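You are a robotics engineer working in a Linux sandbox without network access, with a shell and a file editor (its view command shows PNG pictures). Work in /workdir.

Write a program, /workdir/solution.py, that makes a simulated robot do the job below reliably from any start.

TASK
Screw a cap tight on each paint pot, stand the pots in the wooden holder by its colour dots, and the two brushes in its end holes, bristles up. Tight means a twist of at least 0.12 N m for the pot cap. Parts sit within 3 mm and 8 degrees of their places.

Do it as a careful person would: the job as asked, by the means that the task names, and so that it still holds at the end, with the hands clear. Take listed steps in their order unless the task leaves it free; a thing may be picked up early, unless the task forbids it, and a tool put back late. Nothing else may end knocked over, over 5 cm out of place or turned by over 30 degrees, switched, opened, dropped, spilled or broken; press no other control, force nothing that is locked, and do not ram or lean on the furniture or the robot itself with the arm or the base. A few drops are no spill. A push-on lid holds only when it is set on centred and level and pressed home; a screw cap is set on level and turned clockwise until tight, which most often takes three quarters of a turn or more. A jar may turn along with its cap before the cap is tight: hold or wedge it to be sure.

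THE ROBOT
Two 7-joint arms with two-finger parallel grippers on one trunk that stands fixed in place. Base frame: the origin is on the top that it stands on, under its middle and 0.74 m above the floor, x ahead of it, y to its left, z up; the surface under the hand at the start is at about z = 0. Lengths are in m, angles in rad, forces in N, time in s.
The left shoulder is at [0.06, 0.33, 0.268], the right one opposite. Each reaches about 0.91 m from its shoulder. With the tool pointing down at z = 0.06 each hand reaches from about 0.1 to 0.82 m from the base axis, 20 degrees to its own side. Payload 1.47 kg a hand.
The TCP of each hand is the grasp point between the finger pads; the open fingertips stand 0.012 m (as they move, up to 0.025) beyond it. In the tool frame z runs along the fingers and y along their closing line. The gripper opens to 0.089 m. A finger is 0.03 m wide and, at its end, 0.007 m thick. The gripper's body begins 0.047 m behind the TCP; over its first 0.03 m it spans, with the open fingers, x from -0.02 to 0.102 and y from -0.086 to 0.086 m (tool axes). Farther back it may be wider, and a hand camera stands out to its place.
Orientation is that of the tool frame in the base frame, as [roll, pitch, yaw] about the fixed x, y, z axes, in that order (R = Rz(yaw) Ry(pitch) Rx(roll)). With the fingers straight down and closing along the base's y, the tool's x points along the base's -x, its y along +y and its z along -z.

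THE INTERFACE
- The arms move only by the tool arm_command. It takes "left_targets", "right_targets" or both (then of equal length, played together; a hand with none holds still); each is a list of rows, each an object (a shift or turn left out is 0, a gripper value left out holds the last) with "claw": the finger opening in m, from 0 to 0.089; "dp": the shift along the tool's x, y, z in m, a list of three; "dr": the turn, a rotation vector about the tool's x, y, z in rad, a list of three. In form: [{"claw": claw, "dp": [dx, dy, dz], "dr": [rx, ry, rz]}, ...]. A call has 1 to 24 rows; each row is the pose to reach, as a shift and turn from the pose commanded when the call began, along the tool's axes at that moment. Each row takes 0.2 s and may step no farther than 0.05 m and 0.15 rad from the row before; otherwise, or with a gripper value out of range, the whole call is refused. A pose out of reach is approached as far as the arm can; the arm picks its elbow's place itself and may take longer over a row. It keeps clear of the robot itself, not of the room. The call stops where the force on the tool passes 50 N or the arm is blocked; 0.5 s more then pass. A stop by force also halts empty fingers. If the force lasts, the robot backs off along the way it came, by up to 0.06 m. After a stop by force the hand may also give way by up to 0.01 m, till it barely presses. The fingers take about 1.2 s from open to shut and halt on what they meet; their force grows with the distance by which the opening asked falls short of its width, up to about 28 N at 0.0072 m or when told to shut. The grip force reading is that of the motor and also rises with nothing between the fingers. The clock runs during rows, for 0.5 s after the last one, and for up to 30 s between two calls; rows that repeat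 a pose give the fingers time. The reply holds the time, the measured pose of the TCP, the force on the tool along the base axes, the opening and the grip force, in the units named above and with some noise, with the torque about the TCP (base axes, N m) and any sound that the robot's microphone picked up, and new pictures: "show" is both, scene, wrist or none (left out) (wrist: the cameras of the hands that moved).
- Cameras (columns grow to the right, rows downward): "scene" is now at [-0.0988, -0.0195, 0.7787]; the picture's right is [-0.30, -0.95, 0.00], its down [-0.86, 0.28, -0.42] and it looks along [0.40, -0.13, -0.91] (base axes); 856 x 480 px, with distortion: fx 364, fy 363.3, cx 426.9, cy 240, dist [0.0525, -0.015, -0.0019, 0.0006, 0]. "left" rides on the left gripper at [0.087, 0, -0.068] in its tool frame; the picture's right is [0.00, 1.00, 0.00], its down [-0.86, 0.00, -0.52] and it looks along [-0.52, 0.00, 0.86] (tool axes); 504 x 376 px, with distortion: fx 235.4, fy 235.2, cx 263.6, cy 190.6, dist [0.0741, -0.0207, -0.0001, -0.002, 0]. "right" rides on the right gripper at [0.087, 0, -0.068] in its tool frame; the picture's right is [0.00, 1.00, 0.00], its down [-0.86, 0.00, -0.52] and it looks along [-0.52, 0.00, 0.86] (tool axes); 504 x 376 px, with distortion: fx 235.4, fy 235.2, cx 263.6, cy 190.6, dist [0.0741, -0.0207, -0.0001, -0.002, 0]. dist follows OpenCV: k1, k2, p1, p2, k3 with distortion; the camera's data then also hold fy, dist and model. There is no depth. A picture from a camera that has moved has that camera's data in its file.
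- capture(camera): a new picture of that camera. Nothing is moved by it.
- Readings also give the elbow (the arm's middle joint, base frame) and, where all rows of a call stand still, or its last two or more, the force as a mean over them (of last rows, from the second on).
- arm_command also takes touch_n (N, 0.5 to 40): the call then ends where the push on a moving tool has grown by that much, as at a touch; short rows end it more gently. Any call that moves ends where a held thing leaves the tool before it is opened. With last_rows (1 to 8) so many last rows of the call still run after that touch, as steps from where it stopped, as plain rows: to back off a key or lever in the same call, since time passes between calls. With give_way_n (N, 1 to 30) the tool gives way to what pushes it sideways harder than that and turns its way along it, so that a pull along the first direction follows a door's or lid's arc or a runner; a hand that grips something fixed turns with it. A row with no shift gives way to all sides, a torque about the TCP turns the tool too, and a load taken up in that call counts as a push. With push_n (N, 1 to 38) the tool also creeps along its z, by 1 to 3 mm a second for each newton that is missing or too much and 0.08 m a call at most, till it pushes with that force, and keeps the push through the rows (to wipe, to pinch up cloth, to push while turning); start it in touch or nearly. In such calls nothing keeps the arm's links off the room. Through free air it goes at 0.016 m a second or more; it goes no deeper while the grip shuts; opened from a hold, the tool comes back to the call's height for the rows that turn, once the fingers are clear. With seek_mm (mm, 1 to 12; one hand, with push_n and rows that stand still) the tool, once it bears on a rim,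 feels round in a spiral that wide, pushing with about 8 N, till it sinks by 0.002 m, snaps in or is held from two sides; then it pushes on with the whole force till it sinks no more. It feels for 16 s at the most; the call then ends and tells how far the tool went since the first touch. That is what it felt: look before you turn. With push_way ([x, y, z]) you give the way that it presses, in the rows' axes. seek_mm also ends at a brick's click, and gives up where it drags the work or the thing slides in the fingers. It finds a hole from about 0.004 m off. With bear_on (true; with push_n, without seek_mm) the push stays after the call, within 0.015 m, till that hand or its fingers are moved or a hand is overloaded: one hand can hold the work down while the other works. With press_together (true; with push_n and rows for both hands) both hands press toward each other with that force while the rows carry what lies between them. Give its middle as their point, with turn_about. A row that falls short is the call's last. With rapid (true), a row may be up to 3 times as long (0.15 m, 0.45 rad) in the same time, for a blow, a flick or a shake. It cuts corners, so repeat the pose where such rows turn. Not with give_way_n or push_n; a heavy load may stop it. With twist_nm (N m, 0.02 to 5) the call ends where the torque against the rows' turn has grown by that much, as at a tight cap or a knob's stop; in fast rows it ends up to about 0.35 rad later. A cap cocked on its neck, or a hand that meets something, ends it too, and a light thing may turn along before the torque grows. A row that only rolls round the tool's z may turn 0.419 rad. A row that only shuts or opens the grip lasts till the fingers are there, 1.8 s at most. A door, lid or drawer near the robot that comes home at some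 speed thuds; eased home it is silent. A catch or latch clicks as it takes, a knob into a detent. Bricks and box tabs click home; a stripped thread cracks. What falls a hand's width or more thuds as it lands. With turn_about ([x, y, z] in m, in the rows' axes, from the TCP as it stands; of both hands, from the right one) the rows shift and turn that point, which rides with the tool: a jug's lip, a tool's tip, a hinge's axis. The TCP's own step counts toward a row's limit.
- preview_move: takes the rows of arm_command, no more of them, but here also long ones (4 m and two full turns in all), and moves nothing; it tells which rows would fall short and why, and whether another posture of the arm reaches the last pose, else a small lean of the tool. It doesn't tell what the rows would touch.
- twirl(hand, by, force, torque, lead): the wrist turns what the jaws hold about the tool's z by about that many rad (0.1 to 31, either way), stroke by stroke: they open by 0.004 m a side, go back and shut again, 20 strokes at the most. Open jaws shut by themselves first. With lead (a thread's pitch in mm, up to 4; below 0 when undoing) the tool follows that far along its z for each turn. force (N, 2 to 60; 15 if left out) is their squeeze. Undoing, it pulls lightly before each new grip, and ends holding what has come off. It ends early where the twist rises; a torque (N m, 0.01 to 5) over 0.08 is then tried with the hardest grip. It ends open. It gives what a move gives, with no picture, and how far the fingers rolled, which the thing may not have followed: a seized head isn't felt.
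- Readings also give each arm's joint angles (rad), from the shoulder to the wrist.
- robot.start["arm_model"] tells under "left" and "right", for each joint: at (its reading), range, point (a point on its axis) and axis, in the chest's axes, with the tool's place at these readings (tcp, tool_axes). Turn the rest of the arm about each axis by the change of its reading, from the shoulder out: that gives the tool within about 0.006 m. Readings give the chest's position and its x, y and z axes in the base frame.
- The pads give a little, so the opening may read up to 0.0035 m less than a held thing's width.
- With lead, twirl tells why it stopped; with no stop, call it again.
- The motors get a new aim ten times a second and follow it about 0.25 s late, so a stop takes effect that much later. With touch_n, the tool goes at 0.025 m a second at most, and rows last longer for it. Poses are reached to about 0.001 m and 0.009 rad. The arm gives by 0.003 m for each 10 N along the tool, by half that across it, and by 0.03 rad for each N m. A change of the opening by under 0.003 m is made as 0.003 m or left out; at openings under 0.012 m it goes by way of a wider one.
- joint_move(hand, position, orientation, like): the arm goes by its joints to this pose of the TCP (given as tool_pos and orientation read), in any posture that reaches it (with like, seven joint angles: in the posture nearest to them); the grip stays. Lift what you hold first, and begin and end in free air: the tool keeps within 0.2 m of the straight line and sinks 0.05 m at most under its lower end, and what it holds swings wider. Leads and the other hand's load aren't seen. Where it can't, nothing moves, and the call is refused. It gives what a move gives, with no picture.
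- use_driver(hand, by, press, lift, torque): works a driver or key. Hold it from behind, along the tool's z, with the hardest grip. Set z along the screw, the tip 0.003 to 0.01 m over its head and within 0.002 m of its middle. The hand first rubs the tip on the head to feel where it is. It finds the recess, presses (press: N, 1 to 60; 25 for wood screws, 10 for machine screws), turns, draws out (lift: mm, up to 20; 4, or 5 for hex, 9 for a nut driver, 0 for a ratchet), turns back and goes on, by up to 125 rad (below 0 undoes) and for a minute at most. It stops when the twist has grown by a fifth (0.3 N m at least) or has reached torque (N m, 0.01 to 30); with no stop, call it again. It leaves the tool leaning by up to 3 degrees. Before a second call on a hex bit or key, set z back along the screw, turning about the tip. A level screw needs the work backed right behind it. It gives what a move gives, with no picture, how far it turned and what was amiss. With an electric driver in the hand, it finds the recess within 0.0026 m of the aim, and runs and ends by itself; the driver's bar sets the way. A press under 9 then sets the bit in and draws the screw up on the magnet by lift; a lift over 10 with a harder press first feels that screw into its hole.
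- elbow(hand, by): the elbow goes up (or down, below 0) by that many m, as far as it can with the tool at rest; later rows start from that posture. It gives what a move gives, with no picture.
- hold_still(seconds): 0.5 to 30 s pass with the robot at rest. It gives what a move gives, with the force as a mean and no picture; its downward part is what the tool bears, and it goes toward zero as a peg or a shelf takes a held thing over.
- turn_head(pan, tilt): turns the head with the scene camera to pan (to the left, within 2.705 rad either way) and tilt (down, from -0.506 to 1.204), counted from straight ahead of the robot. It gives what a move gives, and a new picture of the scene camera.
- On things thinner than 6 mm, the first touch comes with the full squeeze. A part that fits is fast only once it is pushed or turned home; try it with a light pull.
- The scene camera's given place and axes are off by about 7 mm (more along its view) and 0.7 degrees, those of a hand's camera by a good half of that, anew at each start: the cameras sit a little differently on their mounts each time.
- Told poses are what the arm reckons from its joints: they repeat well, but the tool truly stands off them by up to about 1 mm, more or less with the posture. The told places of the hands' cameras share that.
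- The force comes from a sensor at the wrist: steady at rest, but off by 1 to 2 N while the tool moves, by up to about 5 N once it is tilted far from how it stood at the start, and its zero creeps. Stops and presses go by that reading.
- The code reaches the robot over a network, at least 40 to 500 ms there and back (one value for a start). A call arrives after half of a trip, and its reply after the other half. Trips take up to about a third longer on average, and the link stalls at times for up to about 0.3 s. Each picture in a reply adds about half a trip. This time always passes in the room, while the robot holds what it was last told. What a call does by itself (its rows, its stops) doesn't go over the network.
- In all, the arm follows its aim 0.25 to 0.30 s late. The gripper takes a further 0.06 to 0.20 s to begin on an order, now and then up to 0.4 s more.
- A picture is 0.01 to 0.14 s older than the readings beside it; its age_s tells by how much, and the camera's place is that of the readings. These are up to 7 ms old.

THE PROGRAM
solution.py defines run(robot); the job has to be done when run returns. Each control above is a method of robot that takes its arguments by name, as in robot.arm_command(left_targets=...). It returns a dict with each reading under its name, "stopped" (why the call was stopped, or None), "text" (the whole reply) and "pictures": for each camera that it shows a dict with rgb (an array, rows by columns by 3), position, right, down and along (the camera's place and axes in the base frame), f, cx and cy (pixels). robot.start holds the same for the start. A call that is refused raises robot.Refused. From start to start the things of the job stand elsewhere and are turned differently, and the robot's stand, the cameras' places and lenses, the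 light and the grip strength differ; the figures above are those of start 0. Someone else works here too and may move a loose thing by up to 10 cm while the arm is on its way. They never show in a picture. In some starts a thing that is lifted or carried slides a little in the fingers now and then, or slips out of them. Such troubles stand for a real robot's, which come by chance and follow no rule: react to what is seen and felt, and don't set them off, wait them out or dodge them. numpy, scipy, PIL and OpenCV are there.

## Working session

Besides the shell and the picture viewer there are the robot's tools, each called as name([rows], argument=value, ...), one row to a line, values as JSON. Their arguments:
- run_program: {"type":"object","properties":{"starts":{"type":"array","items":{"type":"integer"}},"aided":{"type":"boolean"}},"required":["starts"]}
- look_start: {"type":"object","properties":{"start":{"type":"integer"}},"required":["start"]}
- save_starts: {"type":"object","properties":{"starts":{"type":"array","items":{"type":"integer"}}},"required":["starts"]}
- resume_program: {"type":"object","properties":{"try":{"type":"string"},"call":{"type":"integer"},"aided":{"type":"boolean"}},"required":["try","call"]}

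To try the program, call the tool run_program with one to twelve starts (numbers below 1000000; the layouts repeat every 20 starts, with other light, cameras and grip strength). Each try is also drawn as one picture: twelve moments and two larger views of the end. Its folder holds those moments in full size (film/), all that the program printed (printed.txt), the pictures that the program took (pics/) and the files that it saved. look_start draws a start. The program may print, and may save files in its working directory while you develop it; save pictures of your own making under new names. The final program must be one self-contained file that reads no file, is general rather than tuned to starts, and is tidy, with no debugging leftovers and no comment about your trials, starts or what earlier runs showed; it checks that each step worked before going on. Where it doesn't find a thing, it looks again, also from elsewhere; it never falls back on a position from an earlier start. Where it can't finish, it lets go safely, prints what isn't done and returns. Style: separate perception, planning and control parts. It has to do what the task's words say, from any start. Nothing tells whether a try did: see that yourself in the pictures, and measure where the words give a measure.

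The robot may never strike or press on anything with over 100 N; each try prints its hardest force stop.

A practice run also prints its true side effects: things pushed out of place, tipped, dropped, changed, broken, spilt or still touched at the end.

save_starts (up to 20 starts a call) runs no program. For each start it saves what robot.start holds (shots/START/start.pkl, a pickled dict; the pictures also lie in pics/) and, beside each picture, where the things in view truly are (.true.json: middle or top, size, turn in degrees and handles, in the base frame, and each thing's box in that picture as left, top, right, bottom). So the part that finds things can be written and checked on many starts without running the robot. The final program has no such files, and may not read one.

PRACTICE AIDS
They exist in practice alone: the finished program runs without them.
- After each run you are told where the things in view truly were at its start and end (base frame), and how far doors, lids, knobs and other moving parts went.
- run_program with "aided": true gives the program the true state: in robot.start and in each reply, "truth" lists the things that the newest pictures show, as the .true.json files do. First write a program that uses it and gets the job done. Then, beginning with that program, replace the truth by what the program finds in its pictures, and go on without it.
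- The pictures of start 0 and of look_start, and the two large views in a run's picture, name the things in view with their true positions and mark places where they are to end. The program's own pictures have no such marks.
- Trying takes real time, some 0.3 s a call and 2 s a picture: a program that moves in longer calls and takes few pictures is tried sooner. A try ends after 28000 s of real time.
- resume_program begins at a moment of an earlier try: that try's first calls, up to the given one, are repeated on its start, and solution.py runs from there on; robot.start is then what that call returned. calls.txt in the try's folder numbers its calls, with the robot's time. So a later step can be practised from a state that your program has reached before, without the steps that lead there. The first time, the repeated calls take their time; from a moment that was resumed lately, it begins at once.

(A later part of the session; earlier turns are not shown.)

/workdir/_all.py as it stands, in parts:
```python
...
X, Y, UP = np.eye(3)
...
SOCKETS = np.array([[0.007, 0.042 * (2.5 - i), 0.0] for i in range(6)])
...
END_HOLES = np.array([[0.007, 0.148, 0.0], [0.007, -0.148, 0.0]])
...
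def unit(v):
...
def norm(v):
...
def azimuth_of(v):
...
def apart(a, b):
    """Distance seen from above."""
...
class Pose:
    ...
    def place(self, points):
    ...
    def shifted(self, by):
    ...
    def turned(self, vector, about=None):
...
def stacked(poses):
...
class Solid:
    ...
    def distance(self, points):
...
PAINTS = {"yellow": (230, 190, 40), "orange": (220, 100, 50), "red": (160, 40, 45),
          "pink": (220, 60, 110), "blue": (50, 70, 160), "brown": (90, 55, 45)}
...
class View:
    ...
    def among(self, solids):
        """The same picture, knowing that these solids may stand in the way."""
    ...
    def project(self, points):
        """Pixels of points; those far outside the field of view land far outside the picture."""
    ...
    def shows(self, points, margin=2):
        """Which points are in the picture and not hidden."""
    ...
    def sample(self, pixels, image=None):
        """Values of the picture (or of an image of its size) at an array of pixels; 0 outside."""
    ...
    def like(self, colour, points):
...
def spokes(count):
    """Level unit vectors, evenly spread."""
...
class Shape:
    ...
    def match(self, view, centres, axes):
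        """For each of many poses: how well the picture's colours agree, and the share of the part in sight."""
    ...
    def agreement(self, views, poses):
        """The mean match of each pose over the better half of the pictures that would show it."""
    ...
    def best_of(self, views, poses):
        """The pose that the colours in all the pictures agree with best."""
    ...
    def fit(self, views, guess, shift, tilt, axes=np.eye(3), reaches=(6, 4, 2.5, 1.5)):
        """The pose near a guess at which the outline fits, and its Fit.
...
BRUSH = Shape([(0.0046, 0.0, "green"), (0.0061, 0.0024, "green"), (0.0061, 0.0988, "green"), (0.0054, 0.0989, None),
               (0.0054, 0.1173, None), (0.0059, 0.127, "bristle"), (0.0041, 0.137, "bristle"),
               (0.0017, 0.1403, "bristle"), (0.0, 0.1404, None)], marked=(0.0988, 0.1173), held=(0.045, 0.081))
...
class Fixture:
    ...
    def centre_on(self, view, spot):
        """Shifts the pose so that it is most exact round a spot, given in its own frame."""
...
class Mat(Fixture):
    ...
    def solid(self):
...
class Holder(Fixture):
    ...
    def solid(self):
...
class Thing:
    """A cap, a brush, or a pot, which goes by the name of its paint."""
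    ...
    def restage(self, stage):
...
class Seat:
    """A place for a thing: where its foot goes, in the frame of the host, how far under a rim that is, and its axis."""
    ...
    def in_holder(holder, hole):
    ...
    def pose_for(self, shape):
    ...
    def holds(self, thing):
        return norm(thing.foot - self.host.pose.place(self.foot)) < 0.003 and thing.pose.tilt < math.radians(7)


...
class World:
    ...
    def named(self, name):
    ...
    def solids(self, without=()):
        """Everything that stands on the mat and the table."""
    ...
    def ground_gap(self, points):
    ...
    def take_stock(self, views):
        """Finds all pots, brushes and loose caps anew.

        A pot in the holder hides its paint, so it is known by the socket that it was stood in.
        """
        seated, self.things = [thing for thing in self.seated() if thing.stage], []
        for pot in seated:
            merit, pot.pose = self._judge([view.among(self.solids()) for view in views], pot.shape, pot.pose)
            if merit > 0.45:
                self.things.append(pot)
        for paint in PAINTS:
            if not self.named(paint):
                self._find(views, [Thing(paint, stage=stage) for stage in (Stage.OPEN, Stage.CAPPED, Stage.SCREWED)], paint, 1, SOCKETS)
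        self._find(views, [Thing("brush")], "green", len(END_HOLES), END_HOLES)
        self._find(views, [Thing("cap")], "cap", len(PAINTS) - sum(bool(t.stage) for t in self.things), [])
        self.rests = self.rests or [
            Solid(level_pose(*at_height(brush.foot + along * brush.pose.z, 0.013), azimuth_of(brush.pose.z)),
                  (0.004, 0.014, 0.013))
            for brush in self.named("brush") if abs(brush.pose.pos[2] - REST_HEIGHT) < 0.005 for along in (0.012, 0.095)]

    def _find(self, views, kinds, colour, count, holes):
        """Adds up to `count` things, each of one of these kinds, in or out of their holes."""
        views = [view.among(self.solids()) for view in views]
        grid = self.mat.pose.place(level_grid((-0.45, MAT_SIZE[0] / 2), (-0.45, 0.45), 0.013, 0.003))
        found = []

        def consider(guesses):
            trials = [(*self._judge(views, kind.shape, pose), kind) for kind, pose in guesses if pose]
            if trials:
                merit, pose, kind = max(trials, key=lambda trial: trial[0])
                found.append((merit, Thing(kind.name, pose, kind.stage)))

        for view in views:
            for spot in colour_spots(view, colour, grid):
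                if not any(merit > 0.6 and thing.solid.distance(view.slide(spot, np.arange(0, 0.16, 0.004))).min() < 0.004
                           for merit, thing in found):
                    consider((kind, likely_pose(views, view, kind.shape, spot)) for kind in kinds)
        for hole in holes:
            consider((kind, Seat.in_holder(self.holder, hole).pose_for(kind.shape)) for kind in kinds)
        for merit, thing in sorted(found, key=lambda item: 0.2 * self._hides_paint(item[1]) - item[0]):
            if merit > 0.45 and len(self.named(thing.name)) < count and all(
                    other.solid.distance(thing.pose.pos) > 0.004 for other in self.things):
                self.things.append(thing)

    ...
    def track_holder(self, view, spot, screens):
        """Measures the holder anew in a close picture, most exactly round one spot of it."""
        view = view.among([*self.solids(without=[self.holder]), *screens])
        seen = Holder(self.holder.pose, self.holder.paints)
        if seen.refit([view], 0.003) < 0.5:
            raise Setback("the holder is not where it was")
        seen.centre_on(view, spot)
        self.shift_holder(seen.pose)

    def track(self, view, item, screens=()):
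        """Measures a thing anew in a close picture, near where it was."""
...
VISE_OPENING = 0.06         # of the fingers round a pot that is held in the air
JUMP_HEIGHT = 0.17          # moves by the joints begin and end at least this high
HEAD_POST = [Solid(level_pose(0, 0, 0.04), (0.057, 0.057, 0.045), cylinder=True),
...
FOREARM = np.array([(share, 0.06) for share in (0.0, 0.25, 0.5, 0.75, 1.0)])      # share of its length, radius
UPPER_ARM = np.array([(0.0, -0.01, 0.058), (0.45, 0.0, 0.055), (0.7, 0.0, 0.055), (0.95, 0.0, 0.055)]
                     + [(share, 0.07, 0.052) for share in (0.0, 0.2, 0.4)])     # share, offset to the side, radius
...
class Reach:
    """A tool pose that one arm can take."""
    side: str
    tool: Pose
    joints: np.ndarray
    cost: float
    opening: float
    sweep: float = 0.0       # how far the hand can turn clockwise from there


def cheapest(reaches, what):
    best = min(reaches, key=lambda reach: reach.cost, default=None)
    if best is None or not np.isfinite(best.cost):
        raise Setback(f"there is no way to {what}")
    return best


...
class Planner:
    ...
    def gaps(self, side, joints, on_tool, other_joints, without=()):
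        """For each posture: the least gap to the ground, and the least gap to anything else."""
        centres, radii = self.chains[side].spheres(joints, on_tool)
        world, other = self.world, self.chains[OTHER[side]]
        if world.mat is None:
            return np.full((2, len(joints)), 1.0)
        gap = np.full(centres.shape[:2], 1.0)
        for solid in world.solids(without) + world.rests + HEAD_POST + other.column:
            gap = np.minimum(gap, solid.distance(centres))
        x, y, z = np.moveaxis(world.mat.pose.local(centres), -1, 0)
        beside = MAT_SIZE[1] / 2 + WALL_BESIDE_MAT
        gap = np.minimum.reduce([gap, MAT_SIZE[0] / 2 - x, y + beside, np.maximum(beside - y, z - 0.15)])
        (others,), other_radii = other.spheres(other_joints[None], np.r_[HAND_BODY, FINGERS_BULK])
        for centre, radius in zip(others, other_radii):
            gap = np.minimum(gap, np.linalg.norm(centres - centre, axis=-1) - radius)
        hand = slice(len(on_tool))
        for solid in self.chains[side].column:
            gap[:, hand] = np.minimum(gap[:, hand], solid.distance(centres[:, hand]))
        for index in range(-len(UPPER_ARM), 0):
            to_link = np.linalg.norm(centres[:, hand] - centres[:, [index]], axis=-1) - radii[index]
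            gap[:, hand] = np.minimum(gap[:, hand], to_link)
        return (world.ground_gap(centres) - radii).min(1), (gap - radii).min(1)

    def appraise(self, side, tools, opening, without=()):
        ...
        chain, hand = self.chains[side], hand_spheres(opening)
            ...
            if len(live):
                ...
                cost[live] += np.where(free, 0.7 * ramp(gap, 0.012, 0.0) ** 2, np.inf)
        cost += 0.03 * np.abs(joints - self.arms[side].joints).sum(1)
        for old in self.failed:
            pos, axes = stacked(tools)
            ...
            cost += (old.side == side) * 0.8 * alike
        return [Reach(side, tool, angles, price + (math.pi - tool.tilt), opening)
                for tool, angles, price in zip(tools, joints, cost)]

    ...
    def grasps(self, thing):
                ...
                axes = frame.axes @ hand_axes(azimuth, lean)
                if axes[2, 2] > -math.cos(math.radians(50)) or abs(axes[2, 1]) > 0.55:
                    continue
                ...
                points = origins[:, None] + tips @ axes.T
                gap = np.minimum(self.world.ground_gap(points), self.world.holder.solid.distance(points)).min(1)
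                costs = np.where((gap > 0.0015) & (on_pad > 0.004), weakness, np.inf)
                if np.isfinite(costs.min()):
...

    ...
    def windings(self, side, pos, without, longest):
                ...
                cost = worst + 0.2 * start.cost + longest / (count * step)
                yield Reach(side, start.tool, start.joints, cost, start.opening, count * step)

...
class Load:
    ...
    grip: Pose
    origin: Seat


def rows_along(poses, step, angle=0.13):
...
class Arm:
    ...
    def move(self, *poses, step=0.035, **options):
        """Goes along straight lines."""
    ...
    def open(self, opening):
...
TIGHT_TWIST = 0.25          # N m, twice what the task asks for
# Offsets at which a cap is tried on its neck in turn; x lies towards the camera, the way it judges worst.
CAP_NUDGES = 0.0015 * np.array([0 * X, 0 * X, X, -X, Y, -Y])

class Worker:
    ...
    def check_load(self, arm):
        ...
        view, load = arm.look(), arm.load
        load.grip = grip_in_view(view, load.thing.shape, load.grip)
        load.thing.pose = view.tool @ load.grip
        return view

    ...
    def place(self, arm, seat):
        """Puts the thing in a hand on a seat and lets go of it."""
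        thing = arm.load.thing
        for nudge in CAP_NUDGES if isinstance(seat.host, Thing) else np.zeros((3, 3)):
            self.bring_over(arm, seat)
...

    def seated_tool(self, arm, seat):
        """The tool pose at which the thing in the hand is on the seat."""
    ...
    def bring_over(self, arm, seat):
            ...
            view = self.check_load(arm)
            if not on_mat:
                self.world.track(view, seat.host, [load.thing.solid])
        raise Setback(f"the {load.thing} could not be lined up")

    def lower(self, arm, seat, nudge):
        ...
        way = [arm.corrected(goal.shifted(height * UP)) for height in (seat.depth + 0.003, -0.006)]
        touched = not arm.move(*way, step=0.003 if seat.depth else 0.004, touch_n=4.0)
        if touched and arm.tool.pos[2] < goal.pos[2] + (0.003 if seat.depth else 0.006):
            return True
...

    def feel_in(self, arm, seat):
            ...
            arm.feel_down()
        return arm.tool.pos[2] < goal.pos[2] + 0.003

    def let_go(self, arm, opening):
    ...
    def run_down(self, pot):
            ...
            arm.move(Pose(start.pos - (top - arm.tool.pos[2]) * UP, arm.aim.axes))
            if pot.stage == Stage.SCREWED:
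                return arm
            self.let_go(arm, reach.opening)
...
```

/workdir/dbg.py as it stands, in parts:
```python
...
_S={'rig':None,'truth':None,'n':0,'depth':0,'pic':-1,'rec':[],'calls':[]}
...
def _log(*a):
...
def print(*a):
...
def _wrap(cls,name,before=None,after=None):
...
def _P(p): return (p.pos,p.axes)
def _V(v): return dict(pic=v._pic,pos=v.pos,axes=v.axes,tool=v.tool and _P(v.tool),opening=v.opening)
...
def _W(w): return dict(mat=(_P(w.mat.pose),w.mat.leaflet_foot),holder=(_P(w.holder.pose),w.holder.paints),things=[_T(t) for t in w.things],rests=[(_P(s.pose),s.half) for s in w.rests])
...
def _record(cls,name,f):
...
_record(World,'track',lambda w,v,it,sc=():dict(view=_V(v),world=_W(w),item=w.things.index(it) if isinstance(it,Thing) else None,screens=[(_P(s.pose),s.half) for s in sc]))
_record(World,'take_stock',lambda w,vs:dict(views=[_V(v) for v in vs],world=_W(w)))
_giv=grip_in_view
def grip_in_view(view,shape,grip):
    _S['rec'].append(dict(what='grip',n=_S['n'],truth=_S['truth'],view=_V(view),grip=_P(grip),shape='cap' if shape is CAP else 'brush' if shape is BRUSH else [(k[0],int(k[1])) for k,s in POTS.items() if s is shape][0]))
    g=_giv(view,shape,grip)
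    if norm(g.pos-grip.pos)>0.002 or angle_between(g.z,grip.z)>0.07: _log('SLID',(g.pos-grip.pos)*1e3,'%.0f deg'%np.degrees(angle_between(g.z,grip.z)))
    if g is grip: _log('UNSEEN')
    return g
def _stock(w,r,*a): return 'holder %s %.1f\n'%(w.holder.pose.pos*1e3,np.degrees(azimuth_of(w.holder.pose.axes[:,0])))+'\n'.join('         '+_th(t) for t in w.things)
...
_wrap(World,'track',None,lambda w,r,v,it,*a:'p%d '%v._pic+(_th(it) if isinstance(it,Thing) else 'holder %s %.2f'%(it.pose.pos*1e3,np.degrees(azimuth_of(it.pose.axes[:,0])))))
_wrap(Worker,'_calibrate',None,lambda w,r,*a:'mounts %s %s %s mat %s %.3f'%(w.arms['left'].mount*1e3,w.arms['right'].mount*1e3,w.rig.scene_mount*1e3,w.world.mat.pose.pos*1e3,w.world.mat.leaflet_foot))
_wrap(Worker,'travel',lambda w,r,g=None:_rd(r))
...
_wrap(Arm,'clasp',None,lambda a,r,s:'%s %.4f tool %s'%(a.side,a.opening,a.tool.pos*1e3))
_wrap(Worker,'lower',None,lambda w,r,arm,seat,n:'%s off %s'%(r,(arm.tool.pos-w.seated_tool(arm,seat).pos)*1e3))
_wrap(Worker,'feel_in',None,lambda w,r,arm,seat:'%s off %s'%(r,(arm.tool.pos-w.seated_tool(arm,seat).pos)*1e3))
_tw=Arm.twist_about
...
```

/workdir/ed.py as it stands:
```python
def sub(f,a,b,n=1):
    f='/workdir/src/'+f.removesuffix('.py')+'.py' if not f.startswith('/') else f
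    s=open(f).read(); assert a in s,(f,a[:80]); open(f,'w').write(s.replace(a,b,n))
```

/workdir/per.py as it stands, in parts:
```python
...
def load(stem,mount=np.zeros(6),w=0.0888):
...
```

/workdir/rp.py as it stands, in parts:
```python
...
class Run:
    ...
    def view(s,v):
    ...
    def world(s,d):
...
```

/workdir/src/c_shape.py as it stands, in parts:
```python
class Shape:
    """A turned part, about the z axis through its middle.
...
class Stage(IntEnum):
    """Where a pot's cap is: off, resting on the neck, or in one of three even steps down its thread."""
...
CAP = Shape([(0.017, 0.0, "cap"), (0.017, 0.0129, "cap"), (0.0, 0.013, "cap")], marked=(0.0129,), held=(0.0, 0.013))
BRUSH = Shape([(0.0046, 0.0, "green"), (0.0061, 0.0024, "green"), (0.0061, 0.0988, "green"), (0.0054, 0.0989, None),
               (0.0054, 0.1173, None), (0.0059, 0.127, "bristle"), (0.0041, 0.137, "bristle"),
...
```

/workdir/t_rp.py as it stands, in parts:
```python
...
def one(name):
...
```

View /workdir/m.png

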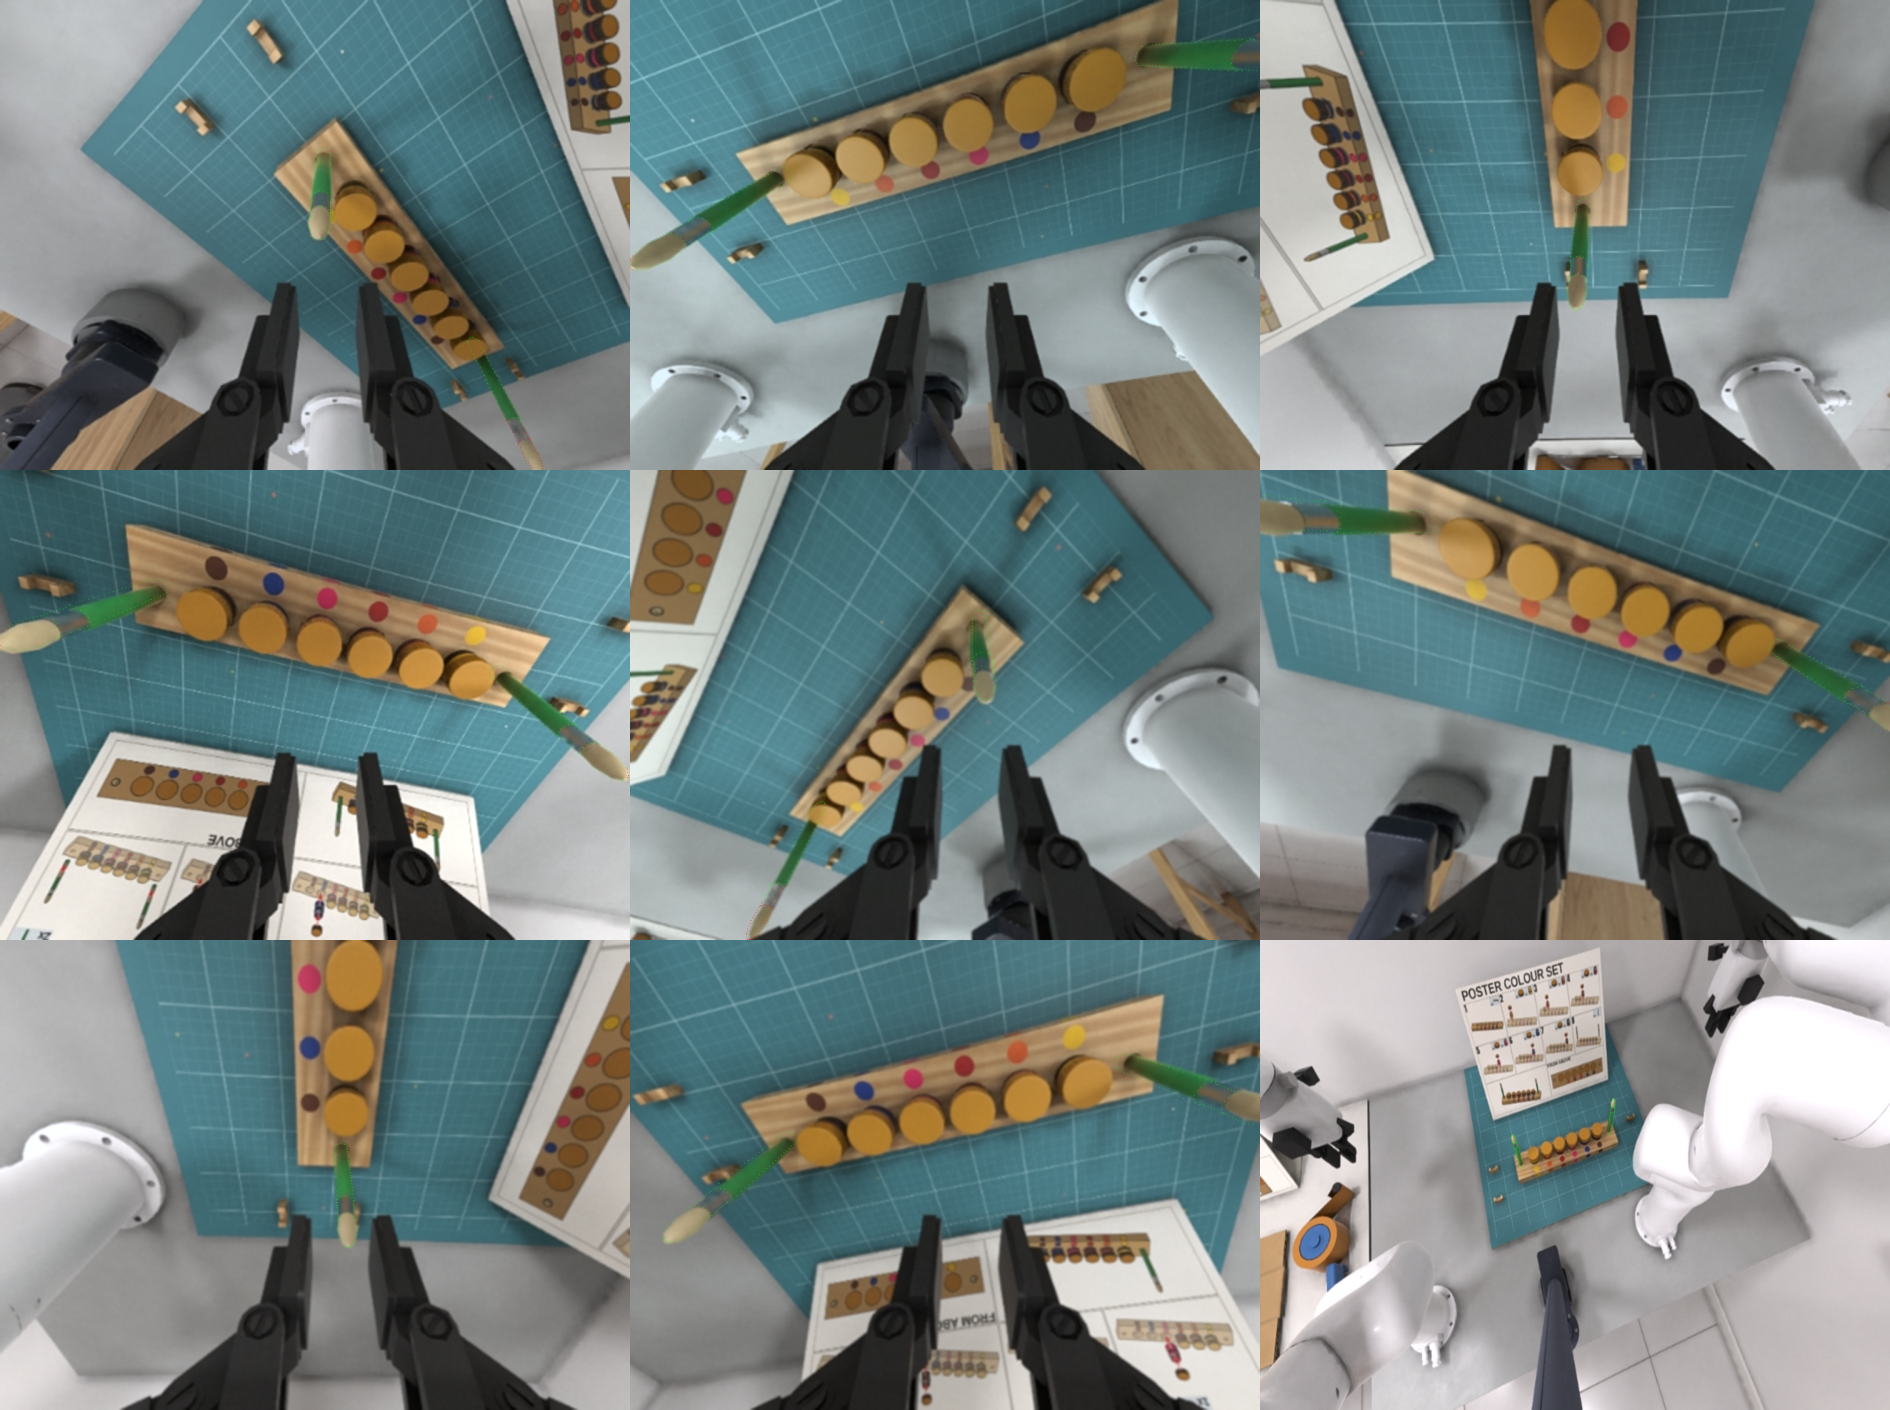

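```bash
cd /workdir && cat > t_1.py <<'EOF'
from rp import *
for name in ('017_start0','017_start9','017_start22'):
  R=Run(name); S=[r for r in R.rec if r['what']=='take_stock']
  for r in S[-3:]:
    w=R.world(r['world']); w.things=[t for t in w.things if t.name!='brush']; V=[R.view(v).among(w.solids()) for v in r['views']]
    for hole in END_HOLES:
        up=Seat.in_holder(w.holder,hole).pose_for(BRUSH); foot=up.pos-BRUSH.length/2*UP
        g=BRUSH.best_of(V,[up]+[up.turned(a*ax,foot) for a in (0.07,0.14) for ax in spokes(12)])
        m=[BRUSH.match(v,*stacked([g])) for v in V]
        sh=[v for v,x in zip(V,m) if x[0][0]>0.35]
        if not sh: print(name,'none'); continue
        p,f=BRUSH.fit(sh,g,0.001,0.03)
        print(name,'guess t%.0f'%np.degrees(g.tilt),len(sh),'agree %.2f'%BRUSH.agreement(V,[p])[0],'sup %.2f'%f.support,p.pos*1e3,'t%.1f'%np.degrees(p.tilt),'foot',(p.pos-BRUSH.length/2*p.z-foot)*1e3,np.array([x[0][0] for x in m]))
EOF
python3 t_1.py
```

```text
017_start0 guess t0 8 agree 0.56 sup 0.63 [314.66  22.28  86.56] t0.4 foot [-0.47 -0.55  1.36] [0.5  0.65 0.5  0.52 0.58 0.37 0.   0.45 0.43]
017_start0 guess t0 8 agree 0.73 sup 0.71 [ 312.74 -273.96   86.52] t1.2 foot [ 0.77 -1.94  1.34] [0.94 0.58 0.   0.66 0.44 0.7  0.6  0.63 0.54]
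017_start0 guess t0 8 agree 0.57 sup 0.61 [314.8   22.42  86.65] t0.2 foot [-0.13 -0.37  1.45] [0.45 0.63 0.54 0.5  0.6  0.49 0.   0.4  0.44]
017_start0 guess t0 8 agree 0.71 sup 0.73 [ 312.82 -273.79   86.7 ] t1.1 foot [ 0.82 -1.68  1.51] [0.92 0.59 0.   0.62 0.43 0.7  0.59 0.62 0.55]
017_start0 guess t0 7 agree 0.55 sup 0.67 [314.72  21.88  86.81] t0.4 foot [-0.5  -0.91  1.61] [0.48 0.63 0.48 0.5  0.52 0.43 0.   0.43]
017_start0 guess t0 7 agree 0.71 sup 0.70 [ 312.61 -273.55   86.83] t1.0 foot [ 0.26 -1.11  1.65] [0.93 0.57 0.   0.65 0.42 0.64 0.57 0.55]
017_start9 guess t8 8 agree 0.68 sup 0.68 [372.68  79.65  86.65] t8.0 foot [-0.44 -1.08  2.13] [0.46 0.39 0.48 0.65 0.88 0.51 0.   0.64 0.55]
017_start9 guess t0 8 agree 0.74 sup 0.71 [ 365.45 -222.77   86.55] t0.4 foot [-0.87 -0.75  1.36] [0.79 0.55 0.   0.66 0.5  0.68 0.6  0.71 0.49]
017_start9 guess t8 8 agree 0.69 sup 0.67 [372.82  79.98  86.24] t8.3 foot [-0.11 -1.23  1.76] [0.46 0.43 0.48 0.68 0.85 0.59 0.   0.58 0.54]
017_start9 guess t0 8 agree 0.73 sup 0.73 [ 365.22 -222.5    86.54] t0.6 foot [-1.23  0.13  1.34] [0.73 0.56 0.   0.64 0.52 0.66 0.63 0.68 0.52]
017_start9 guess t8 7 agree 0.71 sup 0.73 [372.7   80.57  86.02] t8.9 foot [-1.3  -1.13  1.66] [0.45 0.52 0.47 0.68 0.83 0.54 0.   0.55]
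017_start9 guess t0 7 agree 0.71 sup 0.78 [ 365.23 -222.58   86.5 ] t0.7 foot [-1.5  -0.43  1.31] [0.75 0.55 0.   0.65 0.53 0.66 0.62 0.5 ]
017_start22 guess t8 1 agree 0.16 sup 0.31 [369.61 129.19  84.51] t9.9 foot [-1.34 -2.25  0.36] [0.36 0.07 0.   0.   0.   0.   0.   0.   0.  ]
017_start22 guess t8 1 agree 0.21 sup 0.21 [ 367.72 -182.3    84.6 ] t10.3 foot [-0.39  3.39  0.53] [0.   0.   0.   0.   0.38 0.   0.   0.03 0.  ]
017_start22 guess t0 8 agree 0.56 sup 0.65 [360.35 122.2   86.34] t0.5 foot [ 0.96 -0.55  1.14] [0.44 0.66 0.43 0.52 0.5  0.52 0.   0.39 0.46]
017_start22 guess t0 7 agree 0.67 sup 0.64 [ 362.34 -172.89   86.64] t0.3 foot [-1.09  0.46  1.44] [0.52 0.31 0.   0.62 0.46 0.71 0.62 0.7  0.53]
```

```bash
cd /workdir && cat > t_1.py <<'EOF'
from rp import *
ims=[]
for name in ('017_start0','017_start9','017_start22'):
  R=Run(name); r=[r for r in R.rec if r['what']=='take_stock'][-1]
  print([t for q in R.calls[-30:] for t in q[2].get('truth') or [] if 'brush' in t['name']][:1])
  w=R.world(r['world']); w.things=[t for t in w.things if t.name!='brush']; V=[R.view(v).among(w.solids()) for v in r['views']]
  for hole in END_HOLES[1:]:
    up=Seat.in_holder(w.holder,hole).pose_for(BRUSH).shifted(0.0014*UP); p,f=BRUSH.fit(V,up,0.001,0.03)
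    for v in V:
      s=''
      for col,(pts,nr) in BRUSH.skin.items():
        P=p.place(pts); k=v.shows(P)&(((nr@p.axes.T)*unit(v.pos-P)).sum(1)>0.3*np.linalg.norm(nr,axis=1))
        if k.sum()>5:
            px=v.project(P[k]); hsv=np.array([v.sample(px,c) for c in v._hsv]); s+=' | %s like %.2f H%s S%s V%s'%(col,v.like(col,P[k]).mean(),*[np.percentile(x,(15,50,85)).round(2 if i==1 else 0) for i,x in enumerate(hsv)])
      print(name[-7:],s)
EOF
python3 t_1.py | cut -c1-230
```

```text
[{'name': 'chubby brush', 'centre': [0.314, 0.023, 0.086], 'size': [0.012, 0.012, 0.142], 'yaw': 164.0, 'tilt': 0, 'foot_top_z': [0.015, 0.157]}]
_start0  | green like 0.93 H[125. 131. 137.] S[0.45 0.52 0.56] V[49. 66. 79.]
_start0  | green like 0.61 H[ 80. 123. 135.] S[0.44 0.49 0.59] V[57. 67. 82.]
_start0 
_start0  | green like 0.70 H[ 99. 127. 132.] S[0.47 0.51 0.58] V[ 71.  94. 101.] | bristle like 0.91 H[41. 41. 44.] S[0.23 0.27 0.28] V[140. 147. 158.]
_start0  | bristle like 0.83 H[46. 49. 60.] S[0.16 0.26 0.28] V[101. 106. 106.]
_start0  | green like 0.65 H[ 93. 130. 141.] S[0.45 0.52 0.57] V[59. 69. 79.]
_start0  | green like 0.66 H[ 92. 123. 128.] S[0.46 0.51 0.55] V[ 74.  95. 107.] | bristle like 1.00 H[40. 40. 41.] S[0.23 0.28 0.3 ] V[120. 137. 145.]
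_start0  | green like 0.52 H[ 75. 121. 141.] S[0.42 0.47 0.52] V[71. 81. 91.] | bristle like 0.70 H[45. 51. 77.] S[0.14 0.16 0.22] V[107. 128. 144.]
[{'name': 'chubby brush', 'centre': [0.373, 0.08, 0.086], 'size': [0.012, 0.012, 0.142], 'yaw': 165.0, 'tilt': 8, 'foot_top_z': [0.014, 0.157]}]
_start9  | green like 0.88 H[121. 127. 140.] S[0.31 0.51 0.55] V[43. 60. 69.]
_start9  | green like 0.59 H[ 68. 120. 133.] S[0.46 0.51 0.59] V[49. 61. 65.]
_start9 
_start9  | green like 0.68 H[ 98. 127. 145.] S[0.51 0.52 0.56] V[59. 76. 78.] | bristle like 0.90 H[42. 43. 52.] S[0.16 0.28 0.31] V[104. 116. 120.]
_start9  | bristle like 0.90 H[46. 47. 53.] S[0.2  0.27 0.28] V[102. 106. 109.]
_start9  | green like 0.62 H[ 77. 125. 133.] S[0.46 0.52 0.56] V[59. 75. 85.] | bristle like 1.00 H[43. 44. 45.] S[0.28 0.29 0.3 ] V[104. 110. 120.]
_start9  | green like 0.58 H[ 84. 120. 130.] S[0.47 0.48 0.57] V[75. 94. 99.] | bristle like 0.97 H[42. 44. 45.] S[0.22 0.28 0.3 ] V[115. 123. 124.]
_start9  | green like 0.50 H[ 78. 122. 143.] S[0.42 0.47 0.53] V[68. 82. 93.] | bristle like 0.45 H[ 47.  67. 101.] S[0.12 0.15 0.23] V[104. 120. 127.]
[{'name': 'chubby brush', 'centre': [0.361, 0.122, 0.086], 'size': [0.012, 0.012, 0.142], 'yaw': 179.0, 'tilt': 0, 'foot_top_z': [0.015, 0.157]}]
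start22  | green like 0.53 H[116. 129. 157.] S[0.2  0.5  0.56] V[54. 68. 87.]
start22  | green like 0.53 H[ 62. 121. 143.] S[0.4  0.49 0.55] V[47. 62. 66.]
start22 
start22  | green like 0.65 H[ 87. 126. 133.] S[0.48 0.53 0.56] V[56. 77. 79.] | bristle like 1.00 H[42. 43. 43.] S[0.29 0.3  0.31] V[105. 109. 112.]
start22  | bristle like 0.93 H[46. 48. 55.] S[0.2  0.26 0.28] V[ 99. 104. 107.]
start22  | green like 0.64 H[ 81. 126. 133.] S[0.46 0.53 0.57] V[58. 74. 89.] | bristle like 1.00 H[40. 41. 42.] S[0.29 0.31 0.31] V[103. 119. 129.]
start22  | green like 0.56 H[ 81. 119. 130.] S[0.45 0.48 0.57] V[ 72.  94. 110.] | bristle like 0.99 H[40. 40. 41.] S[0.25 0.29 0.29] V[117. 139. 142.]
start22  | green like 0.77 H[109. 127. 131.] S[0.49 0.55 0.58] V[71. 96. 97.] | bristle like 1.00 H[40. 40. 41.] S[0.21 0.27 0.3 ] V[129. 138. 152.]
start22  | green like 0.49 H[ 75. 113. 140.] S[0.42 0.46 0.52] V[ 74.  86. 101.] | bristle like 0.61 H[48. 52. 73.] S[0.15 0.17 0.2 ] V[103. 124. 149.]
```

```bash
cd /workdir && cat > e3.py <<'EOF'
from ed import sub
s=open('src/c_shape.py').read(); i=s.index('BRUSH = Shape(')
open('src/c_shape.py','w').write(s[:i]+'''BRUSH = Shape([(0.0035, 0.0, "green"), (0.0061, 0.0036, "green"), (0.0061, 0.1002, "green"), (0.0054, 0.1003, None),
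               (0.0054, 0.1187, None), (0.0059, 0.1284, "bristle"), (0.0041, 0.1384, "bristle"),
               (0.0017, 0.1417, "bristle"), (0.0, 0.1418, None)], marked=(0.1002, 0.1187), held=(0.046, 0.082))
''')
sub('e_world',"for along in (0.012, 0.095)","for along in (0.013, 0.096)")
sub('e_world','''        return norm(thing.foot - self.host.pose.place(self.foot)) < 0.003 and thing.pose.tilt < math.radians(7)''',
'''        return norm(thing.pose.pos - self.pose_for(thing.shape).pos) < 0.003 and thing.pose.tilt < math.radians(7)''')
sub('e_world','''                self._find(views, [Thing(paint, stage=stage) for stage in (Stage.OPEN, Stage.CAPPED, Stage.SCREWED)], paint, 1, SOCKETS)
        self._find(views, [Thing("brush")], "green", len(END_HOLES), END_HOLES)
        self._find(views, [Thing("cap")], "cap", len(PAINTS) - sum(bool(t.stage) for t in self.things), [])
''','''                kinds = [Thing(paint, stage=stage) for stage in (Stage.OPEN, Stage.CAPPED, Stage.SCREWED)]
                self._find(views, kinds, paint, 1, SOCKETS)
        for hole in END_HOLES:
            self._find_brush_in(views, Seat.in_holder(self.holder, hole))
        self._find(views, [Thing("brush")], "green", len(END_HOLES))
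        self._find(views, [Thing("cap")], "cap", len(PAINTS) - sum(bool(thing.stage) for thing in self.things))
''')
sub('e_world','''    def _find(self, views, kinds, colour, count, holes):
        """Adds up to `count` things, each of one of these kinds, in or out of their holes."""
        views =''','''    def _find_brush_in(self, views, seat):
        """Adds the brush that stands or leans in an end hole, if there is one."""
        views, upright = [view.among(self.solids()) for view in views], seat.pose_for(BRUSH)
        leaning = [upright.turned(0.14 * axis, self.holder.pose.place(seat.foot)) for axis in spokes(12)]
        pose, fit = BRUSH.fit(views, BRUSH.best_of(views, [upright, *leaning]), 0.001, 0.03)
        if math.sqrt(fit.support * BRUSH.agreement(views, [pose])[0]) > 0.42:
            self.things.append(Thing("brush", pose))

    def _find(self, views, kinds, colour, count, holes=()):
        """Adds things, each of one of these kinds, in or out of their holes, until there are `count` of them."""
        if len(self.named(kinds[0].name)) >= count:
            return
        views =''')
sub('e_world','''        seen.centre_on(view, spot)
''','''        if apart(seen.pose.place(spot), self.holder.pose.place(spot)) < 0.0025:
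            seen.pose = self.holder.pose
        seen.centre_on(view, spot)
''')
# planning
sub('f_chain',"JUMP_HEIGHT = 0.17 ","ARMS_APART = 0.02           # the robot itself keeps its arms about this much farther apart than the spheres below\nJUMP_HEIGHT = 0.17 ")
sub('g_plan','''        for centre, radius in zip(others, other_radii):''','''        other_radii[-len(FOREARM) - len(UPPER_ARM):] += ARMS_APART
        for centre, radius in zip(others, other_radii):''')
sub('g_plan','''    opening: float
    sweep: float = 0.0 ''','''    opening: float
    detour: float = 0.0      # the cost of getting there from the arm's present posture
    sweep: float = 0.0 ''')
sub('g_plan',"key=lambda reach: reach.cost, default=None","key=lambda reach: reach.cost + reach.detour, default=None")
sub('g_plan',"        cost += 0.03 * np.abs(joints - self.arms[side].joints).sum(1)\n","")
sub('g_plan','''        return [Reach(side, tool, angles, price + (math.pi - tool.tilt), opening)
                for tool, angles, price in zip(tools, joints, cost)]''','''        detours = 0.03 * np.abs(joints - self.arms[side].joints).sum(1)
        return [Reach(side, tool, angles, price + (math.pi - tool.tilt), opening, detour)
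                for tool, angles, price, detour in zip(tools, joints, cost, detours)]''')
sub('g_plan',"start.opening, count * step)","start.opening, start.detour, count * step)")
sub('g_plan','''                if axes[2, 2] > -math.cos(math.radians(50)) or abs(axes[2, 1]) > 0.55:''','''                if axes[2, 2] > -math.cos(math.radians(80 if shape is BRUSH else 50)) or abs(axes[2, 1]) > 0.55:''')
sub('g_plan','''                gap = np.minimum(self.world.ground_gap(points), self.world.holder.solid.distance(points)).min(1)
''','''                gap = np.min([self.world.ground_gap(points), self.world.holder.solid.distance(points),
                              (points - thing.foot) @ thing.pose.z], (0, 2))
''')
# control
sub('i_work','''# Offsets at which a cap is tried on its neck in turn; x lies towards the camera, the way it judges worst.
CAP_NUDGES = 0.0015 * np.array([0 * X, 0 * X, X, -X, Y, -Y])''','''# Offsets at which a close fit is tried in turn; x lies towards the camera, the way it judges worst.
NUDGES = 0.0015 * np.array([0 * X, 0 * X, X, -X, Y, -Y])''')
sub('i_work',"CAP_NUDGES if isinstance(seat.host, Thing) else np.zeros((3, 3))","NUDGES if seat.depth else NUDGES[:2]")
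sub('i_work',"        load.grip = grip_in_view(view, load.thing.shape, load.grip)\n","        load.grip, load.measured = grip_in_view(view, load.thing.shape, load.grip, load.measured), True\n")
sub('h_arm','''    origin: Seat
''','''    origin: Seat
    measured: bool = False   # whether a picture has shown the grip yet
''')
sub('i_work','''            if not on_mat:
                self.world.track(view, seat.host, [load.thing.solid])''','''            if seat.host is self.world.holder:
                self.world.track_holder(view, seat.foot, [load.thing.solid])
            elif not on_mat:
                self.world.track(view, seat.host, [load.thing.solid])''')
sub('i_work','''        touched = not arm.move(*way, step=0.003 if seat.depth else 0.004, touch_n=4.0)
        if touched and arm.tool.pos[2] < goal.pos[2] + (0.003 if seat.depth else 0.006):''','''        push = 8.0 if seat.host is self.world.holder else 4.0        # a pot's chamfer needs a push to guide it in
        touched = not arm.move(*way, step=0.003 if seat.depth else 0.004, touch_n=push)
        if touched and arm.tool.pos[2] < goal.pos[2] + (0.003 if isinstance(seat.host, Thing) else 0.005):''')
sub('i_work',"        return arm.tool.pos[2] < goal.pos[2] + 0.003\n","        return arm.tool.pos[2] < goal.pos[2] + 0.005\n")
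sub('i_work','''            if pot.stage == Stage.SCREWED:
                return arm''','''            if pot.stage >= Stage.NEARLY_DOWN:
                pot.restage(Stage.SCREWED)
                return arm''')
EOF
python3 e3.py; python3 - <<'EOF'
s=open('/workdir/dbg.py').read()
s=s.replace("def grip_in_view(view,shape,grip):","def grip_in_view(view,shape,grip,measured):").replace("grip=_P(grip),","grip=_P(grip),measured=measured,").replace("g=_giv(view,shape,grip)","g=_giv(view,shape,grip,measured)").replace("    if g is grip: _log('UNSEEN')\n","    if g is grip and not measured: _log('UNSEEN')\n")
s=s.replace("_record(World,'take_stock'","_record(World,'track_holder',lambda w,v,spot,sc:dict(view=_V(v),world=_W(w),spot=spot,screens=[(_P(s.pose),s.half) for s in sc]))\n_record(World,'take_stock'")
s=s.replace("_wrap(Worker,'_calibrate'","_wrap(World,'track_holder',None,lambda w,r,v,*a:'p%d %s %.2f'%(v._pic,w.holder.pose.pos*1e3,np.degrees(azimuth_of(w.holder.pose.axes[:,0]))))\n_wrap(Worker,'_calibrate'")
s=s.replace("'%s off %s'%(r,(arm.tool.pos-w.seated_tool(arm,seat).pos)*1e3))\n_wrap(Worker,'feel_in'","'%s off %s'%(r,(np.array(_S['calls'][-1 if r else -2][2][arm.side+'_tool_pos'])-w.seated_tool(arm,seat).pos)*1e3))\n_wrap(Worker,'feel_in'")
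open('/workdir/dbg.py','w').write(s)
EOF
cat t_plan.py | head -50; python3 t_st.py 017_start22 -1 0;python3 t_st.py 017_start9 -1 -3; python3 t_st.py 017_start0 -1 -2 -4 0; RUNS="017_start0 017_start9 017_start22 017_start37"; python3 t_rp.py track 0 $RUNS;python3 t_rp.py grip 0 $RUNS
```

```text
from per import *
class FA:
    def __init__(s,q,tool): s.joints=q; s.tool=tool; s.opening=0.05; s.load=None
def setup(n):
    st=pickle.load(open(f'shots/{n}/start.pkl','rb')); T=TRUTH[n]
    b=[x for x in T if 'brush' in x['name']]; H=np.mean([x['centre'] for x in b],0)-[0.001,0,0]
    w=World(); w.mat=Mat(level_pose(H[0]+0.105,H[1],MAT_TOP),0.064); w.holder=Holder(level_pose(H[0],H[1],HOLDER_TOP),list(PAINTS))
    pots=sorted([x for x in T if x['name']=='paint pot'],key=lambda x:-x['centre'][1])
    for p,x in zip(['orange','brown','pink','yellow','blue','red'],pots): w.things.append(Thing(p,level_pose(*x['centre']),Stage.OPEN))
    for x in T:
        if 'cap' in x['name']:
            t=math.radians(x['tilt']); c=np.array(x['centre'])
            if t>0:
                e=H[0]-0.16; d=(0.009/math.sin(t)); c=np.array([e,c[1],0.009])+(0.017-d)*np.array([math.cos(t),0,math.sin(t)])+0.0065*np.array([-math.sin(t),0,math.cos(t)])
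            else: c[2]=0.0065+0.009*(c[2]>0.01)
            w.things.append(Thing('cap',Pose.along(c,np.array([-math.sin(t),0,math.cos(t)]))))
        if 'brush' in x['name']:
            w.things.append(Thing('brush',Pose.along(np.array([*x['centre'][:2],0.0246]),X)))
            w.rests+=[Solid(level_pose(x['centre'][0]-0.071+a,x['centre'][1],0.013),(0.004,0.014,0.013)) for a in (0.012,0.095)]
    arms={s:FA(np.zeros(7),None) for s in OUTWARD}; P=Planner(st,w,arms)
    for s in arms: arms[s].joints=P.parks[s].joints; arms[s].tool=P.parks[s].tool
    return w,P,arms
def desc(r):
    return f"{r.side[0]} az{math.degrees(azimuth_of(r.tool.axes[:,0])):.0f} tilt{180-math.degrees(r.tool.tilt):.0f} c{r.cost:.2f} o{r.opening*1e3:.0f}"
def goto(P,arms,r,rise,low):
    a=arms[r.side]; g=drawn_back(r.tool,r.tool.pos[2]+rise) if not a.load else r.tool.shifted(rise*UP)
    try: q=P.route(r.side,g,r.joints,low); h='h%.2f'%P.chains[r.side].poses(q)[-1].pos[2]+'V'*(len(q)-2)
    except Setback:
        h='NOPATH'; from t_dbg import who; ch=P.chains[r.side]; on=np.r_[hand_spheres(a.opening),load_spheres(a.load.thing.shape,a.load.grip)] if a.load else hand_spheres(a.opening)
        s,e=ch.solve([drawn_back(a.tool,0.14),drawn_back(g,0.14)],[a.joints,r.joints])[0]
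        for q in np.linspace(s,e,7): print('NO      ',q,ch.forward(q[None])[0][0]*1e3,who(P,r.side,q,on,arms[OTHER[r.side]].joints))
    a.joints=P.chains[r.side].solve([g],[r.joints])[0][0]; a.tool=g; return h
def home(P,arms):
    for s in arms: arms[s].joints=P.parks[s].joints; arms[s].tool=P.parks[s].tool; arms[s].load=None
def xfer(w,P,arms,th,seat,relay=True):
    home(P,arms); t=time.time(); pre=f"  {th} {th.pose.pos[:2]*1e3} t{math.degrees(th.pose.tilt):.0f}"
    try: r=P.transfer(th,seat)
    except Setback:
        print(pre,'NO DIRECT'); fs=P.relay(th)
        if not relay or th.name=='brush': return
        xfer(w,P,arms,th,fs,False); return xfer(w,P,arms,th,seat,False)
    h1=goto(P,arms,r,0.06,0.17); arms[r.side].tool=r.tool.shifted(0.04*UP); grip=r.tool.inverse()@th.pose; w.things.remove(th); a=arms[r.side]; a.load=Load(th,grip,r); a.opening=th.shape.width
    pl=cheapest(P.placings(r.side,th.shape,grip,seat),'x'); h2=goto(P,arms,pl,seat.depth+0.022,0.17*(th.name=='brush'))
    th.pose=seat.pose_for(th.shape); w.things.append(th)
    print(pre,desc(r),h1,'g',grip.pos*1e3,'->',desc(pl),h2,pl.joints if th.name=='brush' else '','%.1fs'%(time.time()-t))
if __name__=='__main__':
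  np.set_printoptions(precision=1)
  for n in map(int,sys.argv[1:]):
    w,P,arms=setup(n); print('layout',n)
    for paint in PAINTS:
2 surveys
survey -1 3.1 s 8
   brush None [360.35 122.2   85.75] t0.5 err [-0.65  0.2  -0.25] 0
   brush None [ 362.27 -172.79   85.98] t0.5 err [ 0.27 -0.79 -0.02] 0
survey 0 19.0 s 14
   brush None [356.24 208.99  24.7 ] t90.0 err [-1.76 -1.01 -0.3 ] 90
   brush None [ 358.37 -260.78   24.7 ] t90.0 err [ 0.37 -0.78 -0.3 ] 90
7 surveys
survey -1 2.8 s 8
   brush None [372.65  80.49  85.61] t8.6 err [-0.35  0.49 -0.39] 8
   brush None [ 365.23 -222.59   85.97] t0.7 err [-0.77 -0.59 -0.03] 0
survey -3 3.1 s 8
   brush None [372.65  79.61  86.25] t8.0 err [-0.35 -0.39  0.25] 8
   brush None [ 365.45 -222.79   85.96] t0.4 err [-0.55 -0.79 -0.04] 0
7 surveys
survey -1 2.7 s 8
   brush None [314.72  21.88  86.16] t0.4 err [ 0.72 -1.12  0.16] 0
   brush None [ 312.61 -273.55   86.29] t1.1 err [-0.39 -0.55  0.29] 0
survey -2 3.3 s 8
   brush None [314.79  22.38  86.19] t0.3 err [ 0.79 -0.62  0.19] 0
   brush None [ 312.81 -273.81   86.07] t1.1 err [-0.19 -0.81  0.07] 0
survey -4 3.4 s 8
   brush None [314.84  22.32  86.02] t0.3 err [ 0.84 -0.68  0.02] 0
   brush None [ 312.87 -273.75   86.13] t1.2 err [-0.13 -0.75  0.13] 0
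survey 0 18.7 s 14
   brush None [308.27 109.26  24.7 ] t90.0 err [ 0.27 -0.74 -0.3 ] 90
   brush None [ 307.11 -360.18   24.7 ] t90.0 err [-0.89 -0.18 -0.3 ] 90
cap 28 rms [0.58 0.62 0.5 ]
brush 6 rms [1.36 0.54 0.3 ]
pot 161 rms [0.72 0.65 0.26]
bad 0 of 195 time 0.15
[((1, 21), 2), ((1, 22), 24), ((2, 20), 3), ((2, 21), 28), ((3, 18), 2), ((3, 19), 30), ((4, 18), 31), ((4, 19), 1)]
017_start0 138 brush None FAIL/CHANGED t90 [-1.69 -0.9  -0.55] true tilt 90 capz 0
017_start0 145 brush None  t90 [-2.63 -0.79 -0.67] true tilt 90 capz 0
017_start0 148 brush None  t0 [ 0.29 -0.14 -2.05] true tilt 3 capz 0
017_start9 147 brush None  t1 [-0.36  2.27 -1.54] true tilt 2 capz 0
017_start9 148 brush None  t1 [ 0.91  3.44 -1.92] true tilt 2 capz 0
017_start9 149 brush None  t0 [-0.05  2.18 -1.55] true tilt 4 capz 0
017_start9 154 brush None  t2 [ 1.2  -2.49 -0.65] true tilt 1 capz 0
017_start22 109 brush None  t90 [-2.71  0.01 -0.53] true tilt 90 capz 0
017_start22 110 brush None  t0 [-1.8  -1.4  -0.15] true tilt 1 capz 0
cap 76 rms [0.82 0.86 0.64]
brush 37 rms [1.13 1.22 0.89]
pot 109 rms [0.78 0.58 0.52]
bad 9 of 222 time 0.15
changed Counter({'brush': 1})
```

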